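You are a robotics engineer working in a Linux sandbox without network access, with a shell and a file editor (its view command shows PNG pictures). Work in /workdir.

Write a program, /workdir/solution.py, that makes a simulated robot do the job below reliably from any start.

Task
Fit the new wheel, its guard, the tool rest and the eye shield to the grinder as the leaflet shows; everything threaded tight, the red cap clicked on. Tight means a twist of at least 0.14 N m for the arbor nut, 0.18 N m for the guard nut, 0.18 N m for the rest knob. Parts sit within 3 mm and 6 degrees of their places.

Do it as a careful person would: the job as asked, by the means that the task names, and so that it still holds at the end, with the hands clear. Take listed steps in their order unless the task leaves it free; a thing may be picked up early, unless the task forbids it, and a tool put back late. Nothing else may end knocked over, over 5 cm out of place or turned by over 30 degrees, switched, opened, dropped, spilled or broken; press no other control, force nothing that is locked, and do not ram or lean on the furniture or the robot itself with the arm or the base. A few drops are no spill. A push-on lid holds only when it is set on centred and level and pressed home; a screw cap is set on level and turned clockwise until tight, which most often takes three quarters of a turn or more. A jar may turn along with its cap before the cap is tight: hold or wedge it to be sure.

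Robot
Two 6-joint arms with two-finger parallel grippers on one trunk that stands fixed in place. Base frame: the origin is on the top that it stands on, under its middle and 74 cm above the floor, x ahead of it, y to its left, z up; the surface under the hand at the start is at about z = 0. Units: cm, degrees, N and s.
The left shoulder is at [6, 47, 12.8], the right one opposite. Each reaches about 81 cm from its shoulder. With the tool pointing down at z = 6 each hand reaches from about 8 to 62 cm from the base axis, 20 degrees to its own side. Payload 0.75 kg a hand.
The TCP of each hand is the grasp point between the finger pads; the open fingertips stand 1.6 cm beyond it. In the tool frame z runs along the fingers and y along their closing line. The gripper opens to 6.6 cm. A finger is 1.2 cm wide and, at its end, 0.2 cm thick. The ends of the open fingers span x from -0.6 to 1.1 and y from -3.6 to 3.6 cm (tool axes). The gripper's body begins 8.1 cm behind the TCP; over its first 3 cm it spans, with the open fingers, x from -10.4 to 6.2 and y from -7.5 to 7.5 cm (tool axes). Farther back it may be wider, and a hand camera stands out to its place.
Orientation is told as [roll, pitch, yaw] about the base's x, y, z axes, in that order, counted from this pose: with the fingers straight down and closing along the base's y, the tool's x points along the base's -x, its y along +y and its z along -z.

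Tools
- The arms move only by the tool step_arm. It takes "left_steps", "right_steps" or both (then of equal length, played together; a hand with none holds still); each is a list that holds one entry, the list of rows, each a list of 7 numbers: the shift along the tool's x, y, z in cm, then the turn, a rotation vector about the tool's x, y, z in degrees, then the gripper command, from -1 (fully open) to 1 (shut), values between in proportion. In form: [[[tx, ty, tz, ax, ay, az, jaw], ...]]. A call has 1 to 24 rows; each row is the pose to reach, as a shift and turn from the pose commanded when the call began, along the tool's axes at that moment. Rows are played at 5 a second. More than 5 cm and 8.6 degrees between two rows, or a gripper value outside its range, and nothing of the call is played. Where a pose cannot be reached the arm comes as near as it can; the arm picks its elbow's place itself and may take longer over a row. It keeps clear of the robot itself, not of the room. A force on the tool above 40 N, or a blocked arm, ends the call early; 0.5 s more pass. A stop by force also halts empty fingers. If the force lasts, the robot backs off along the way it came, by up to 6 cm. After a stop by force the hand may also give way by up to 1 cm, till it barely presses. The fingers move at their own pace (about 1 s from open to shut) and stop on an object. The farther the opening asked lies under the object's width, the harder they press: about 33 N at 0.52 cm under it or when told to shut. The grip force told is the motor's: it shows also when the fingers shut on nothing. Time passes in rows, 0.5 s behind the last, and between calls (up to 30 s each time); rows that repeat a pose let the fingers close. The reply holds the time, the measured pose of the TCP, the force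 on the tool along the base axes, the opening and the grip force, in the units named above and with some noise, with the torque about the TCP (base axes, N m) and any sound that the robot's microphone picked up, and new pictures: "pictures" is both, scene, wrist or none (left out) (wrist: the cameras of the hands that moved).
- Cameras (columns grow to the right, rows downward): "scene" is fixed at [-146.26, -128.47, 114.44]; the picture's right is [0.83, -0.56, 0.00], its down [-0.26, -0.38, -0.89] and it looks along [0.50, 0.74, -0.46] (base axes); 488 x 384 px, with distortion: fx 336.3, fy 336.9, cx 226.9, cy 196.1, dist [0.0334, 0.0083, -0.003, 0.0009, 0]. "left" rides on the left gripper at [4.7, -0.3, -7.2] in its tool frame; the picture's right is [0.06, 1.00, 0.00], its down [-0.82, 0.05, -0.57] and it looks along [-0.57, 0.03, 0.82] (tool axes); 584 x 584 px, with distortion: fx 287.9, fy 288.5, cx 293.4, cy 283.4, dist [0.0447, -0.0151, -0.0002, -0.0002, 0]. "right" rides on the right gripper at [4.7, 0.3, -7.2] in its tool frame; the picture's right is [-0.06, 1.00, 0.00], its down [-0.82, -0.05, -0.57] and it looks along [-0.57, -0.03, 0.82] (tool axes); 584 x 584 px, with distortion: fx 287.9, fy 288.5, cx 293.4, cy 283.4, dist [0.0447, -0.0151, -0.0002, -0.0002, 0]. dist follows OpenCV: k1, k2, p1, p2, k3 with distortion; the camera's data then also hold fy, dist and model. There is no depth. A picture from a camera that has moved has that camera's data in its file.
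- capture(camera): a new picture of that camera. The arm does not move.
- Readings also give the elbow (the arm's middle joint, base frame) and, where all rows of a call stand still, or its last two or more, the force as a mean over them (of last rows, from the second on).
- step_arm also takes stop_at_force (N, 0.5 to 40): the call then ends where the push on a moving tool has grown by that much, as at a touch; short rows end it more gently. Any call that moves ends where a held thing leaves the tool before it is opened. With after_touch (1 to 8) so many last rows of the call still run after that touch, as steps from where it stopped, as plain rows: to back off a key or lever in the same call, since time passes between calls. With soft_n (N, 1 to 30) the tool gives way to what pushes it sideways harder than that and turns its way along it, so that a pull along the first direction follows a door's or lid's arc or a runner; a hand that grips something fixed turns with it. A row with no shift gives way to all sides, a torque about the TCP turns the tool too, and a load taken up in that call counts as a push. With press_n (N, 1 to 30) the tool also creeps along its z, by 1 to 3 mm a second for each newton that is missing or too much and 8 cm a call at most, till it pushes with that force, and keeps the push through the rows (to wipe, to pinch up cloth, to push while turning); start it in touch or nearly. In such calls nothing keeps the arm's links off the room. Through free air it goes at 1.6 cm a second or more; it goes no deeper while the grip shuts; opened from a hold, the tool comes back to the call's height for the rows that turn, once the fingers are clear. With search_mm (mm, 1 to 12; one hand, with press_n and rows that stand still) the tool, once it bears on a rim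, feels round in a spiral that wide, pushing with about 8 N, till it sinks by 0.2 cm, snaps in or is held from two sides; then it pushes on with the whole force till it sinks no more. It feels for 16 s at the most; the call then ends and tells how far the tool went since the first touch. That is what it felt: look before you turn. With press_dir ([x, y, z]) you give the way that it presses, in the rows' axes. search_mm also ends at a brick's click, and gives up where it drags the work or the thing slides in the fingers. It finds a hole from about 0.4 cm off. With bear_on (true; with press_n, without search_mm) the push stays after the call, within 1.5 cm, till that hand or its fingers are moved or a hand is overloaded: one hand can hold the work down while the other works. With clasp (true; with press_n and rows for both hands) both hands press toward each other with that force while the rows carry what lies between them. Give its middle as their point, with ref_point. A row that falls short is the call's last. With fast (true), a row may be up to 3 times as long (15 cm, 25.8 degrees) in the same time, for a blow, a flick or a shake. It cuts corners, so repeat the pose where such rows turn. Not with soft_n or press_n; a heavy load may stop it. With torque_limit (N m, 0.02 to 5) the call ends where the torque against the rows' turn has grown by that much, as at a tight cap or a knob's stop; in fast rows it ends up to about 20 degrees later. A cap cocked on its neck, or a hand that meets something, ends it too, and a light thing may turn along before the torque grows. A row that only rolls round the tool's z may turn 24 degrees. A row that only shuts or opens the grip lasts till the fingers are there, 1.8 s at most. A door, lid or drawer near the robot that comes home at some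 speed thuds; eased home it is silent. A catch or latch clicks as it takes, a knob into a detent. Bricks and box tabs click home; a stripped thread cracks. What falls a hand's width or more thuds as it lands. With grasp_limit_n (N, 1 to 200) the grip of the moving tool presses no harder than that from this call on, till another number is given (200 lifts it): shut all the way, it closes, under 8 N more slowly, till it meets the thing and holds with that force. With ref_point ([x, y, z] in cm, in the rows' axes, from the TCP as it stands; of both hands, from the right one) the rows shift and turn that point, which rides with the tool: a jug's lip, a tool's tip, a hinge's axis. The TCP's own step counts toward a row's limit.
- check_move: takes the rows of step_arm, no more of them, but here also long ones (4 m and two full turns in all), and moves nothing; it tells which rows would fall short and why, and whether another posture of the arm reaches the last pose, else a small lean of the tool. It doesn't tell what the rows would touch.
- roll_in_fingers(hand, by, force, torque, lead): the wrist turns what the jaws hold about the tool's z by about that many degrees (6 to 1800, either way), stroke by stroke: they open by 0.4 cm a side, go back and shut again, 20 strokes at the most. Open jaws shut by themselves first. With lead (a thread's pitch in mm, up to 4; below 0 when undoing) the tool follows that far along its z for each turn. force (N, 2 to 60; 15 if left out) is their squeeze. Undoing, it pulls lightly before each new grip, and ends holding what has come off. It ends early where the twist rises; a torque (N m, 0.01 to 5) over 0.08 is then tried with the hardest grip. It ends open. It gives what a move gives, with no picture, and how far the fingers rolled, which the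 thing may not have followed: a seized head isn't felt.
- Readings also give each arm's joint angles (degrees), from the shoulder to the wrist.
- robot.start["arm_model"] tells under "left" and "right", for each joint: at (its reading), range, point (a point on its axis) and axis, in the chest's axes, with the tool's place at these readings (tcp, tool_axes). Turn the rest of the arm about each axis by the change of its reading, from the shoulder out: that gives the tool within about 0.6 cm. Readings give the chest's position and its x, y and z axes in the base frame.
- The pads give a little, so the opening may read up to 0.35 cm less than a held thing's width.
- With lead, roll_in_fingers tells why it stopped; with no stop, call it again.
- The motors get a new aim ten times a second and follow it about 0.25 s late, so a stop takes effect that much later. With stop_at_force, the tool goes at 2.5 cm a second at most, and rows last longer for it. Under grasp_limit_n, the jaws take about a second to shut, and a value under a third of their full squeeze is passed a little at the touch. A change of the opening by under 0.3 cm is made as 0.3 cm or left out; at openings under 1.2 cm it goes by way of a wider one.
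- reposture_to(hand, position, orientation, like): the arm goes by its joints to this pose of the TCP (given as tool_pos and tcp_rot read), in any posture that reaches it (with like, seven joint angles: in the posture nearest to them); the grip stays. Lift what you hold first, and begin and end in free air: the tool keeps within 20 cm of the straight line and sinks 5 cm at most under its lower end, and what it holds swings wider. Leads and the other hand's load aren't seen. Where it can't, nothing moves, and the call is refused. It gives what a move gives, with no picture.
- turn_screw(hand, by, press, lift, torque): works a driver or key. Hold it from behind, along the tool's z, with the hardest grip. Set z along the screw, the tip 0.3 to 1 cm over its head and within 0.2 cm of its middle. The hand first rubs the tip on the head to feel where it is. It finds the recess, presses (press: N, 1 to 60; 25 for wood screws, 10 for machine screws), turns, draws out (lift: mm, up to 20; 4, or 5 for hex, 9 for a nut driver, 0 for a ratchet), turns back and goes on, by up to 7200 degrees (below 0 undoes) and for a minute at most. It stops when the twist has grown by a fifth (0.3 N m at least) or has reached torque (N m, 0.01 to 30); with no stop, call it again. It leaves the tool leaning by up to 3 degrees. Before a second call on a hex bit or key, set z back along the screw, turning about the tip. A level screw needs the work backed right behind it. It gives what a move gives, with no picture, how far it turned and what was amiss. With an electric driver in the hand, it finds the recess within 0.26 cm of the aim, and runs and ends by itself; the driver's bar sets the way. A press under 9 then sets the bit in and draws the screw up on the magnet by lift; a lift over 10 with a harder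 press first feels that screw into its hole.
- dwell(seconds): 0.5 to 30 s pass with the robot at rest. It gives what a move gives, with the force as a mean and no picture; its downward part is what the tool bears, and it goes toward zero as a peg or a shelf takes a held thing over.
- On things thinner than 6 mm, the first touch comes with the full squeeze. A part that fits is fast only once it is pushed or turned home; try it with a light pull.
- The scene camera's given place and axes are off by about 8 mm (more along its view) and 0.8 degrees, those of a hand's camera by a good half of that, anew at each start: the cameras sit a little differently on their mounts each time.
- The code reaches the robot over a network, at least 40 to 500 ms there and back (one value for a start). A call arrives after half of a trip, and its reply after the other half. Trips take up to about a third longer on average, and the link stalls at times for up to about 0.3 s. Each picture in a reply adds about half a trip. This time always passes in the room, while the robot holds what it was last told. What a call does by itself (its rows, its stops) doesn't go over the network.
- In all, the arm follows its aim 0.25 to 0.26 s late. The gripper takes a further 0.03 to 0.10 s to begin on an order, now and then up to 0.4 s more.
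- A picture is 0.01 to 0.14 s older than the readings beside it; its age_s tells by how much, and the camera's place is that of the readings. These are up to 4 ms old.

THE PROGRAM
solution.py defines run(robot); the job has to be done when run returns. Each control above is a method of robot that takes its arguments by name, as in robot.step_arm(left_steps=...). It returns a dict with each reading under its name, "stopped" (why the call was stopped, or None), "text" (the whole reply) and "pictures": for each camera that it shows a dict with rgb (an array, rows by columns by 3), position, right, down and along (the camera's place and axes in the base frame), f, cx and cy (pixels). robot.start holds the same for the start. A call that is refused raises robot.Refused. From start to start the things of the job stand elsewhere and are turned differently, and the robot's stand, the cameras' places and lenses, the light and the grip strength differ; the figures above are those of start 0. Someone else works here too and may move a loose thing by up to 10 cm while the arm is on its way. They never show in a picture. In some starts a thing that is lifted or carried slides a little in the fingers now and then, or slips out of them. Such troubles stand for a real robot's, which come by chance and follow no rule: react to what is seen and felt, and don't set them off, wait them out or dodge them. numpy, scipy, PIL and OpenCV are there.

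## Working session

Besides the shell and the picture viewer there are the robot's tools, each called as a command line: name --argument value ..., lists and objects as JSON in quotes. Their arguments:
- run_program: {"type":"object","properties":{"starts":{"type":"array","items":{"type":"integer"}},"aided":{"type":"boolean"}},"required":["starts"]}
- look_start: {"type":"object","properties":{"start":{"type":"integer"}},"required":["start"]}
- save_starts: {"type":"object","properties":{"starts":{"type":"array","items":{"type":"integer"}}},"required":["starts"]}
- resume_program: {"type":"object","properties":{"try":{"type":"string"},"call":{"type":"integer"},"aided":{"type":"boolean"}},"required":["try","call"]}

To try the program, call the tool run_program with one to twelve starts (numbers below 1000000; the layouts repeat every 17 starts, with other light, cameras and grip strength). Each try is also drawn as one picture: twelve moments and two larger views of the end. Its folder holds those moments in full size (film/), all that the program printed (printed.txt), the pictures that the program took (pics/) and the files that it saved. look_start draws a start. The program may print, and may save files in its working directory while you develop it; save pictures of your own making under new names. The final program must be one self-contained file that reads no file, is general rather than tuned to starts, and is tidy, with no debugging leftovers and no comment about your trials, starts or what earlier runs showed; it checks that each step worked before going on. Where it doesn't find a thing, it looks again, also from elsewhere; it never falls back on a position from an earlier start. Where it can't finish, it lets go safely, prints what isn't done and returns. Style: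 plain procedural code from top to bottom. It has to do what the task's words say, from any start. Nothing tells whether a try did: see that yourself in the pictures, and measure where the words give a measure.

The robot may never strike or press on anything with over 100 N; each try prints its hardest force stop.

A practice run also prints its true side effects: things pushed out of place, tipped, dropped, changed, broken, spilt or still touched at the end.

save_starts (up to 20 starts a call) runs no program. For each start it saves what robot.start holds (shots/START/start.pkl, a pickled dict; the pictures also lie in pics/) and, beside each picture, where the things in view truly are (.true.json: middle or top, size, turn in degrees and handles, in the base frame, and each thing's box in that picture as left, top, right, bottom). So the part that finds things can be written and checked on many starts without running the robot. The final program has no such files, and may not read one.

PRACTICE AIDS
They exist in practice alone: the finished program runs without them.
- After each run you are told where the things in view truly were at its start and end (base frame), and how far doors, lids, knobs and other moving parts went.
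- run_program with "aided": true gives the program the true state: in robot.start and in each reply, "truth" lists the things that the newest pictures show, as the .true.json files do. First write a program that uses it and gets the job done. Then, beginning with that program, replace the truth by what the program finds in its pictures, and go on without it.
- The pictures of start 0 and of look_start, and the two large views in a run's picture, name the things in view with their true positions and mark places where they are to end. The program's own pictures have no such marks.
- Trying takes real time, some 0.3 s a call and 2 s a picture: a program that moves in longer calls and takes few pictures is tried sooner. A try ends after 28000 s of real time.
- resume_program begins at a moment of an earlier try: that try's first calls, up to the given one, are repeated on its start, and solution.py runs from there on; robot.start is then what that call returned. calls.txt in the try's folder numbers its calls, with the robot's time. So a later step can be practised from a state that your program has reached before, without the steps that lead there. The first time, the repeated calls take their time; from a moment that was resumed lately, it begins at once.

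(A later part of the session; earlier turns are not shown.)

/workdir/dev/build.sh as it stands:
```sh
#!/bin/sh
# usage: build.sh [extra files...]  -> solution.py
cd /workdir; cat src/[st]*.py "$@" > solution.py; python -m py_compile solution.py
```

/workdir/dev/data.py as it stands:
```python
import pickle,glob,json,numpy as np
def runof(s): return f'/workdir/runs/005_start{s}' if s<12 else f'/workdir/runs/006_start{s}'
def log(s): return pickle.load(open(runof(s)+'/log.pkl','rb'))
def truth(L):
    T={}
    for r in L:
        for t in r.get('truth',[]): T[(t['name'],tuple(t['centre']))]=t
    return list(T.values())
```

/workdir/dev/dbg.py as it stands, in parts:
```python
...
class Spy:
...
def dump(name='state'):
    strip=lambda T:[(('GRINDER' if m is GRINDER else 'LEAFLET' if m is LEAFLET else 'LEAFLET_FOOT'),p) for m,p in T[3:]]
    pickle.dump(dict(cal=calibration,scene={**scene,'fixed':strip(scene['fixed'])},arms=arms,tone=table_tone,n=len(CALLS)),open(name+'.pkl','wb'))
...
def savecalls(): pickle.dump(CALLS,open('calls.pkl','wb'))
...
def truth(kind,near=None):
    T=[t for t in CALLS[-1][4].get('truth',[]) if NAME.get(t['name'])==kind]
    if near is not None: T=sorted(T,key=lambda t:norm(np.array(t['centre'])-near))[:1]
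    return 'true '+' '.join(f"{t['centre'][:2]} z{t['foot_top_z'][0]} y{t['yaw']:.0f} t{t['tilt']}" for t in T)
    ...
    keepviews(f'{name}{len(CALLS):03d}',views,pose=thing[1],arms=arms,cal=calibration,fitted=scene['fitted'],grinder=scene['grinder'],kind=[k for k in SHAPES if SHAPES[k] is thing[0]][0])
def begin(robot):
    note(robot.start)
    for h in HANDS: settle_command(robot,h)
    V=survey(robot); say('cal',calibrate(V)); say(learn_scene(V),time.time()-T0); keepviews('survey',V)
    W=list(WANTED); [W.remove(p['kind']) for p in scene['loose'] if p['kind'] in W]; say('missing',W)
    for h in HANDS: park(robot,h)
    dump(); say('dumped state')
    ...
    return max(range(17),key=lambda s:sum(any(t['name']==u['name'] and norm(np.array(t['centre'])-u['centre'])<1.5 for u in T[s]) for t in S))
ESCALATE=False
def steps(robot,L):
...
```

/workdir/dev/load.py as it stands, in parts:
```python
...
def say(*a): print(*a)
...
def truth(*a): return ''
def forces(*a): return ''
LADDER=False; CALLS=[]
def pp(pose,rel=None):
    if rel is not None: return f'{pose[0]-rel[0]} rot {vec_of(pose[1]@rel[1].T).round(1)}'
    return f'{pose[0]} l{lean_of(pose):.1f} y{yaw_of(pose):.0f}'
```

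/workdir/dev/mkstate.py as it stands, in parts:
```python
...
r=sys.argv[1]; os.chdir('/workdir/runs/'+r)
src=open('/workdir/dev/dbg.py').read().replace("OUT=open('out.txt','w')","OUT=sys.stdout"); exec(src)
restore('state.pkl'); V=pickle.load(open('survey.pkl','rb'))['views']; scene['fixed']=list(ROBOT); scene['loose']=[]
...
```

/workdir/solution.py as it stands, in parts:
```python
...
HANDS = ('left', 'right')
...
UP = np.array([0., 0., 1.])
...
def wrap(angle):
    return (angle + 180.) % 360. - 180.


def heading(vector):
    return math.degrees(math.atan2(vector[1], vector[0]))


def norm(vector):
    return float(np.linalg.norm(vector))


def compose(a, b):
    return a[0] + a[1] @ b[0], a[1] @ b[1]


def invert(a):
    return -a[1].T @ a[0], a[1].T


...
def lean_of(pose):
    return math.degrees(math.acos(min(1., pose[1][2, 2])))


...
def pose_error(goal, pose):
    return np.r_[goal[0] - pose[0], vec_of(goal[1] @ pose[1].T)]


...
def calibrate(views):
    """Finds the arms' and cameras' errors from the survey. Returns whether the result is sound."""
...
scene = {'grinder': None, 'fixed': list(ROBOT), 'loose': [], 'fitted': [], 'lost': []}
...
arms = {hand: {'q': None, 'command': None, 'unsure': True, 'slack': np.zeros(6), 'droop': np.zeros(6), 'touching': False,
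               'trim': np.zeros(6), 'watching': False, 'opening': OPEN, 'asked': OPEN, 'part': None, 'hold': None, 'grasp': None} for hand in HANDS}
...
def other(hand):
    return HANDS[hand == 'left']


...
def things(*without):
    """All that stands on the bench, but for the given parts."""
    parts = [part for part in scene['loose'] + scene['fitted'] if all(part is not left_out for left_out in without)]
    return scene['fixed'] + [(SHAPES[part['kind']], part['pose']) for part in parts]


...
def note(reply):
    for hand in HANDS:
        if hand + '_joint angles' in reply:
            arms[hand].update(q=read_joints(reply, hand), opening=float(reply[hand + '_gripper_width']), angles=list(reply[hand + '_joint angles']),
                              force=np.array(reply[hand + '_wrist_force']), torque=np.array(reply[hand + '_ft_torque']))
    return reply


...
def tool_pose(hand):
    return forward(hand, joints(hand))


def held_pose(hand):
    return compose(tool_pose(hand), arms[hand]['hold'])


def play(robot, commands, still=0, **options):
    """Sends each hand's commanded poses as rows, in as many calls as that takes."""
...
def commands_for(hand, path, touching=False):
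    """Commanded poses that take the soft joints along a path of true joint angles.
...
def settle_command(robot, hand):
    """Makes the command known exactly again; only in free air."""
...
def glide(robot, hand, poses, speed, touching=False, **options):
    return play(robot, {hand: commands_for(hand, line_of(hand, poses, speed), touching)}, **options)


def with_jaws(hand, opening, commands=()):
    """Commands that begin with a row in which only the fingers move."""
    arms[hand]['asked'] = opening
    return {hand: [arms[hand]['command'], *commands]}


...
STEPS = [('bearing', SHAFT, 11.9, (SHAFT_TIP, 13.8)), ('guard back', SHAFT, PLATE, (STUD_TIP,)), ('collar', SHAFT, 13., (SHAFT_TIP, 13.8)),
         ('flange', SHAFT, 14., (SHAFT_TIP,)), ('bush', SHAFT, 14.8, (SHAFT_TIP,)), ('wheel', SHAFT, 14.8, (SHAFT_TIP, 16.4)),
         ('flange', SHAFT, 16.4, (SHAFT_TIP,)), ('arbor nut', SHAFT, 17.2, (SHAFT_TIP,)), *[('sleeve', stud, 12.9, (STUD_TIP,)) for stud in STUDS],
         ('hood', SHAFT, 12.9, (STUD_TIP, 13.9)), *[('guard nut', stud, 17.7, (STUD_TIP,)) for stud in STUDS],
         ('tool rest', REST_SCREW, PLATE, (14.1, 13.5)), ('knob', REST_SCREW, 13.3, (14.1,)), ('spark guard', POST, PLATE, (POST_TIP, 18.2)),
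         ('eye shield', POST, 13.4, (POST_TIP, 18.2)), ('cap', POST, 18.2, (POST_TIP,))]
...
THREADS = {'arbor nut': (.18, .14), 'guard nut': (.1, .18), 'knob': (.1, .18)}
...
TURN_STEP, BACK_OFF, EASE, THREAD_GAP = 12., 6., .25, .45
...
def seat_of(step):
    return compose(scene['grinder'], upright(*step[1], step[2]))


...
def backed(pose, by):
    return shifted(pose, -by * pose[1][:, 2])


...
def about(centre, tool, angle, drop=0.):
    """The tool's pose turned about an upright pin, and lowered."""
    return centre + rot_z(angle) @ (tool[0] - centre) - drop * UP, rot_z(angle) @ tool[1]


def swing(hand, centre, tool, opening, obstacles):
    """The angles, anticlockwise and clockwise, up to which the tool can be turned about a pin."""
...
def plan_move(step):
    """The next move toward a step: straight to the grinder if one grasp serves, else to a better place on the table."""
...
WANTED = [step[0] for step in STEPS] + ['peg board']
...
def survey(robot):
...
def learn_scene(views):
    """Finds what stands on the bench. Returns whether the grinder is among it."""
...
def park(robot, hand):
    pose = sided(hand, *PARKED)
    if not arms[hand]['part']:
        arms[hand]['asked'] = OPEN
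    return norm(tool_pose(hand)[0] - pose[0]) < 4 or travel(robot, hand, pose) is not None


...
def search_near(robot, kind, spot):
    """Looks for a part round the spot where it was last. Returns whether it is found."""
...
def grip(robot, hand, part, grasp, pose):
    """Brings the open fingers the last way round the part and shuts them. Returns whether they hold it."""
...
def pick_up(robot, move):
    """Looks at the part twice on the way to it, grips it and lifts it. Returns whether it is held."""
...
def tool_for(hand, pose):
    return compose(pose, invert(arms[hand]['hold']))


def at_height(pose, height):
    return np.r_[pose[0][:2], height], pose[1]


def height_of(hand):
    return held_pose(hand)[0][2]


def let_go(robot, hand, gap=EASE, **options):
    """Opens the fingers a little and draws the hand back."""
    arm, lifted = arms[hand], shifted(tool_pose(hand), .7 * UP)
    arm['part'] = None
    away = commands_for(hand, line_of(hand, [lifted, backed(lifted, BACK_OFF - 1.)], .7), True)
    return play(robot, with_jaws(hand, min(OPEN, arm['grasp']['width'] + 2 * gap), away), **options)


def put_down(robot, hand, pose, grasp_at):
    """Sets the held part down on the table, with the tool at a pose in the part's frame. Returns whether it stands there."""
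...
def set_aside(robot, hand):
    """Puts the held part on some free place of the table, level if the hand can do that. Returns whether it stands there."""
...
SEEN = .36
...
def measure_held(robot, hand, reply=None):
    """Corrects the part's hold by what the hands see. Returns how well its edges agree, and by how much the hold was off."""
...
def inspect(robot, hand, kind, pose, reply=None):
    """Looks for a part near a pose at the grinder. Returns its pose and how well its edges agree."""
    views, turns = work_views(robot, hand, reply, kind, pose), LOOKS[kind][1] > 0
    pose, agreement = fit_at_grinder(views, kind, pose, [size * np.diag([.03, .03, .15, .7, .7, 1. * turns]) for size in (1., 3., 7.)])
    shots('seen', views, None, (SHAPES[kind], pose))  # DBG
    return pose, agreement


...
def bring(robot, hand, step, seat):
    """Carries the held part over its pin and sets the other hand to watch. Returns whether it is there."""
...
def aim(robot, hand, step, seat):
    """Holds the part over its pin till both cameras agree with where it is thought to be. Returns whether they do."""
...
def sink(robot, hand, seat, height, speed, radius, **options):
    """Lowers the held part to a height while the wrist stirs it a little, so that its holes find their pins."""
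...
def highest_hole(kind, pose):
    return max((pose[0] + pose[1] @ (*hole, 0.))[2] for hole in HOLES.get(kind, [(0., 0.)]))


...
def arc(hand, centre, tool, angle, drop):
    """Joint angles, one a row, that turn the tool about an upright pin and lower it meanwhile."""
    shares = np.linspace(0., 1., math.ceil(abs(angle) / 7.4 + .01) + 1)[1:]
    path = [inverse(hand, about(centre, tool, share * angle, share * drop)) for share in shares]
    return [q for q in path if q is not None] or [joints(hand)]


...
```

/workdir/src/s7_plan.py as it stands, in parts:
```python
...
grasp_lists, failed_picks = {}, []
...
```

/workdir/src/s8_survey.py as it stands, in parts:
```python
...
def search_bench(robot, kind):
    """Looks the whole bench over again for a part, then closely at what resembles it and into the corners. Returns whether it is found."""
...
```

```bash
cd /workdir; cat > src/t1_job.py <<'EOF'

def start_thread(robot, hand, step, seat, radius):
    """Sets the held nut on the tip of its thread. Returns whether it bears on it, centred and level."""
    arm, tip = arms[hand], step[3][0]
    sink(robot, hand, seat, tip + .45, .3, 0.)
    reply = arm['part'] and sink(robot, hand, seat, tip - .35, .05, .8 * radius, still=1, pictures='wrist')
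    if not arm['part'] or measure_held(robot, hand, reply)[0] < SEEN:
        return False
    return norm((held_pose(hand)[0] - seat[0])[:2]) < .2 and height_of(hand) < tip + .08 and lean_of(held_pose(hand)) < 4.


def nut_tool(hand, seat, level, angle, aside=0.):
    """The tool's pose round a nut that stands at a level on its pin: turned by an angle, and set a little aside."""
    position, axes = about(seat[0], compose(at_height(seat, level), arms[hand]['grasp']['pose']), angle)
    return position + aside * np.cross(axes[:, 1], UP), axes


def screw_down(robot, hand, step, seat):
    """Turns the nut down its thread, stroke by stroke. Returns whether it got to its seat, and whether it is tight.

    The last strokes are short and each takes another grip. The twist that ends a stroke is raised step by
    step, so that the nut is known to bear more than is asked even where the fingers slip on it.
    """
    arm, kind, centre = arms[hand], step[0], seat[0]
    (pitch, twist), opening = THREADS[kind], arm['grasp']['width'] + 2 * THREAD_GAP
    park(robot, other(hand))
    first, last = swing(hand, centre, nut_tool(hand, seat, centre[2], 0.), opening, things())
    say('swing', first, last)  # DBG
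    level, angle, felt, finishing, home = step[3][0] - .15, 0., 0., 0, False
    tool = tool_for(hand, at_height(seat, level - .15))
    for stroke in range(90):
        turn, limit = max(last - angle, -75. if home else -360.), max(twist + .01, felt + .06)
        path = arc(hand, centre, tool, turn, min(-pitch * turn / 360, level - centre[2]))
        if LADDER and kind != 'knob': limit = felt + .05; path = [q for a, b in zip(path[:1] + path, path) for q in np.linspace(a, b, 4 if home else 2)[1:]]  # DBG
        reply = play(robot, with_jaws(hand, 0., commands_for(hand, path, True)), torque_limit=limit)
        if not arm['part']:
            return False, False
        halted = 'torque' in (reply['stopped'] or '')
        middle = (first + last) / 2
        reached = middle + wrap(heading(tool_pose(hand)[1][:, 1]) - heading(nut_tool(hand, seat, level, middle)[1][:, 1]))
        level = max(centre[2], level - pitch * (angle - reached) / 360)
        say(' turned', stroke, round(level - centre[2], 2), round(angle), round(reached), round(limit, 2), 'HALT' * halted, forces(hand), truth(kind, centre))  # DBG
        angle = first - max(0., first - last - 75.) * (.38 * finishing % 1.)
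        tool = nut_tool(hand, seat, level, angle, (0., -.22, .22)[finishing % 3])
        looks = stroke % 4 == 0 or halted and not felt
        back = arc(hand, centre, about(centre, tool, reached - angle), angle - reached, 0.)
        reply = play(robot, with_jaws(hand, opening, commands_for(hand, back)), **({'still': 1, 'pictures': 'wrist'} if looks else {}))
        if looks:
            pose, agreement = inspect(robot, hand, kind, at_height(seat, level), reply)
            say(' nut', round(agreement, 2), pp(pose, seat))  # DBG
            level = np.clip(pose[0][2], centre[2], step[3][0]) if agreement > SEEN else level
            tool = nut_tool(hand, seat, level, angle, (0., -.22, .22)[finishing % 3])
        felt = limit if halted and level < centre[2] + .28 else felt
        home = felt > 0 or level < centre[2] + .05
        finishing += home
        if felt > twist + .12 or finishing >= (14 if felt > twist else 36):
            if LADDER and kind != 'knob' and felt < .36 and finishing < 36: continue  # DBG
            break
        if norm(tool_pose(hand)[0] - tool[0]) > .2:
            say('  mend', tool_pose(hand)[0] - tool[0])  # DBG
            glide(robot, hand, [tool], .2)
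    return home, felt > twist


def press_home(robot, hand, step, seat, radius):
    """Pushes the held cap onto the post till it clicks. Returns whether it has."""
    scene['heard'].clear()
    sink(robot, hand, seat, step[3][0] + .45, .3, 0.)
    for depth, share in ((.45, 1.), (.9, .5), (1.3, 0.), (1.7, 0.), (2., 0.)):
        if arms[hand]['part'] and not scene['heard']:
            sink(robot, hand, seat, step[3][0] - depth, .06, share * radius)
            say('  cap', truth('cap'))  # DBG
    return bool(scene['heard'])


# ----------------------------------------------------------------------------- the job

def is_seated(kind, pose, seat):
    off = pose_error(pose, seat)
    return norm(off[:2]) < .3 and off[2] > -.3 and highest_hole(kind, pose) < seat[0][2] + .25 and norm(off[3:5]) < 4.5


def fit_held(robot, hand, step, seat):
    """Sets the held part on its pin, lets go and looks at it. Returns whether it sits in its place."""
    arm, kind, part = arms[hand], step[0], arms[hand]['part']
    set_on = start_thread if kind in THREADS else press_home if kind == 'cap' else lower
    for attempt in range(6):
        if not arm['part'] or not aim(robot, hand, step, seat):
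            return False
        down = set_on(robot, hand, step, seat, .11 + .025 * attempt)
        say('down', down)  # DBG
        if arm['part'] and not down:
            continue
        if down and kind in THREADS:
            seated, tight = screw_down(robot, hand, step, seat)
            let_go(robot, hand, THREAD_GAP)
            scene['fitted'] += [{'kind': kind, 'pose': seat, 'fast': tight}] * int(seated)
            return seated
        if not arm['part']:
            scene['lost'].pop()
        reply = let_go(robot, hand, still=2, pictures='wrist')
        pose, agreement = inspect(robot, hand, kind, at_height(seat, step[3][0]) if kind in THREADS else seat, reply)
        say('seen', round(agreement, 2), pp(pose, seat), truth(kind, seat[0]))  # DBG
        if is_seated(kind, pose, seat) if agreement > SEEN and not (down and kind == 'cap') else down:
            scene['fitted'].append({'kind': kind, 'pose': seat, 'fast': down or kind != 'cap'})
            return True
        if agreement < SEEN or norm((pose[0] - seat[0])[:2]) > .6:
            scene['lost'].append((kind, seat[0]))
            return False
        glide(robot, hand, [backed(compose(pose, arm['grasp']['pose']), 2.2)], .7)
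        grip(robot, hand, part, arm['grasp'], pose)
    return False


def do_step(robot, step):
    """Fetches a part and fits it, finding it again if it has moved or slipped. Returns whether it is fitted."""
    kind = step[0]
    failed_picks.clear()
    for _ in range(9):
        while scene['lost']:
            search_near(robot, *scene['lost'].pop())
        if all(part['kind'] != kind for part in scene['loose']) and not search_bench(robot, kind):
            return False
        move = plan_move(step)
        if move['cost'] == math.inf:
            say('no plan')  # DBG
            return False
        hand = move['hand']
        say('=====', kind, round(move['cost'], 2), hand, move['grasp']['tilt'], pp(move['stand']), move.get('staged', ''), round(time.time() - T0), round(time.process_time()))  # DBG
        park(robot, other(hand))
        if not pick_up(robot, move):
            continue
        say('picked', forces(hand), pp(arms[hand]['hold'], invert(move['grasp']['pose'])))  # DBG
        seat = seat_of(step)[0], move['to'][1]
        if move.get('staged'):
            put_down(robot, hand, move['to'], invert(arms[hand]['hold']))
        elif bring(robot, hand, step, seat) and fit_held(robot, hand, step, seat):
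            return True
        elif not arms[hand]['part'] and not scene['lost']:
            return False
        if arms[hand]['part'] and not set_aside(robot, hand) and arms[hand]['part']:
            return False
    return False


def look_over(robot):
    """Calibrates the arms and finds the grinder and its parts, in up to three rounds. Returns whether that worked."""
    for _ in range(3):
        views = survey(robot)
        if calibrate(views) and learn_scene(views):
            return True
    return False


def clear_hands(robot):
    for hand in HANDS:
        if arms[hand]['part']:
            set_aside(robot, hand)
    for hand in HANDS:
        park(robot, hand)


def run(robot):
    robot = Spy(robot)  # DBG
    note(robot.start)
    for hand in HANDS:
        settle_command(robot, hand)
    done = 0
    if look_over(robot):
        clear_hands(robot)
        started(robot)  # DBG
        while done < len(STEPS) and do_step(robot, STEPS[done]):
            finished(done)  # DBG
            done += 1
        clear_hands(robot)
    undone = [part['kind'] + ' may be loose' for part in scene['fitted'] if not part['fast']] + [step[0] for step in STEPS[done:]]
    savecalls(); dump('end'); say('END', done, undone, round(time.time() - T0))  # DBG
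    print('Not done: ' + ', '.join(undone) + '.' if undone else 'All parts are fitted.')
EOF
python - <<'EOF'
s=open('/workdir/dev/dbg.py').read()
i=s.index('ESCALATE=False')
s=s[:i]+'''LADDER=False; LADDERS=()
def started(robot):
    global LADDER
    W=list(WANTED); [W.remove(p['kind']) for p in scene['loose'] if p['kind'] in W]; say('missing',W,round(time.time()-T0))
    LADDER=int(os.getcwd().split('start')[-1].split('_')[0]) in LADDERS
    dump()
def finished(i): say('STEP',i,STEPS[i][0],round(time.time()-T0)); dump(f'after{i}'); savecalls()
'''
s=s.replace("CALLS[-1][4].get('truth',[])","(CALLS[-1][4].get('truth') or [])")
a=s.index('def begin(robot)'); b=s.index('LADDER=False')
s=s[:a]+s[b:]
open('/workdir/dev/dbg.py','w').write(s)
EOF
sh dev/build.sh dev/dbg.py; python -m pyflakes solution.py 2>&1 | head; ls runs | tail -30; cat dev/o.sh; sed -n 1,30p dev/load.py; grep -n "def truth" -A4 dev/dbg.py
```

```text
python3.13: No module named pyflakes
005_start5
005_start6
005_start7
005_start8
005_start9
006_start12
006_start13
006_start14
006_start15
006_start16
007_start0
007_start5
008_start0
009_start0
010_start0
010_start1
011_start1
012_start1
013_start1
014_start1
015_start0
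015_start1
015_start3
015_start5
016_start0
016_start1
016_start3
016_start5
016_start6
017_start3
#!/bin/sh
# compact view of a run's out.txt
grep -v '   fits' /workdir/runs/$1/out.txt | sed -e "s/'//g" -e 's/  */ /g' -e 's/\[ /[/g' -e 's/ \]/]/g' -e 's/\([[ -]\)0\./\1./g' -e '/ sink /s/ T \[[^]]*\].*//' -e '/ near /s/ T \[[^]]*\].*//' -e '/ aim /s/ T \[[^]]*\].*//' -e '/ sink /s/ rot \[[^]]*\]//' -e 's/ g [0-9.]*//' -e 's/, / /g' | cut -c1-${2:-220}
import sys,glob,pickle,time
sys.path.insert(0,'/workdir/dev')
for _f in sorted(glob.glob('/workdir/src/[st]*.py')): exec(compile(open(_f).read(),_f,'exec'))
np.set_printoptions(precision=2,suppress=True,linewidth=200)
from data import log as loadlog, runof
from mont import mont
TRUTH=pickle.load(open('/workdir/dev/truth.pkl','rb'))
def views_of(L,tags=None):
    V=[]; last=None
    for i,r in enumerate(L):
        if 'left_joint angles' in r: last=r
        for h in HANDS:
            if h in r['pictures'] and (tags is None or r['tag'] in tags):
                v=make_view(h,read_joints(last,h),float(last[h+'_gripper_width']),r['pictures'][h]); v['tag']=r['tag']; v['i']=i; V.append(v)
    return V
def bgr(v): return v['rgb'][...,::-1].copy()
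def usecal(s): calibration.update(pickle.load(open(f'/workdir/dev/cal{s}.pkl','rb')))
def zoom(v,box,k,gamma=.6,grid=20,draw=None):
    im=bgr(v) if isinstance(v,dict) else v
    x0,y0,x1,y1=[int(b) for b in box]
    im=cv2.warpAffine(im,np.float32([[k,0,-x0*k+(k-1)/2],[0,k,-y0*k+(k-1)/2]]),(int((x1-x0)*k),int((y1-y0)*k)),flags=cv2.INTER_CUBIC)
    im=(255*(im/255.)**gamma).astype(np.uint8)
    f=lambda p:(np.asarray(p,float)-[x0,y0])*k+(k-1)/2
    if grid:
        for x in range(-(-x0//grid)*grid,x1,grid):
            for y in range(-(-y0//grid)*grid,y1,grid): cv2.circle(im,tuple(int(round(c)) for c in f((x,y))),1,(0,255,0),-1)
            cv2.putText(im,str(x),(int(f((x,0))[0])-12,10),0,.35,(0,255,0),1)
        for y in range(-(-y0//grid)*grid,y1,grid): cv2.putText(im,str(y),(0,int(f((0,y))[1])+4),0,.35,(0,255,0),1)
    for pts,col in draw or []:
        for p in f(np.reshape(pts,(-1,2))):
34:def truth(kind,near=None):
35-    T=[t for t in (CALLS[-1][4].get('truth') or []) if NAME.get(t['name'])==kind]
36-    if near is not None: T=sorted(T,key=lambda t:norm(np.array(t['centre'])-near))[:1]
37-    return 'true '+' '.join(f"{t['centre'][:2]} z{t['foot_top_z'][0]} y{t['yaw']:.0f} t{t['tilt']}" for t in T)
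38-def forces(h):
```

```bash
cd /workdir; sed -i 's/^LADDER=False; LADDERS=()/LADDER=False; LADDERS=(0,5)/' dev/dbg.py; sh dev/build.sh dev/dbg.py; python - <<'EOF'
import ast,builtins
src=open('/workdir/solution.py').read(); t=ast.parse(src)
import symtable
top=symtable.symtable(src,'s','exec'); names={s.get_name() for s in top.get_symbols() if s.is_assigned() or s.is_imported() or s.is_namespace()}
def walk(tb):
    for s in tb.get_symbols():
        if s.is_global() and s.is_referenced() and s.get_name() not in names and not hasattr(builtins,s.get_name()): print('undefined',s.get_name(),'in',tb.get_name())
    for c in tb.get_children(): walk(c)
walk(top); print('ok')
EOF
df -h /workdir /tmp | cat; free -m; du -sh runs
```

```text
ok
Filesystem      Size  Used Avail Use% Mounted on
/dev/vda        252G  3.5G   78G   5% /
/dev/vda        252G  3.5G   78G   5% /
               total        used        free      shared  buff/cache   available
Mem:            3984         321        3730          13         113        3663
Swap:              0           0           0
2.0G	runs
```

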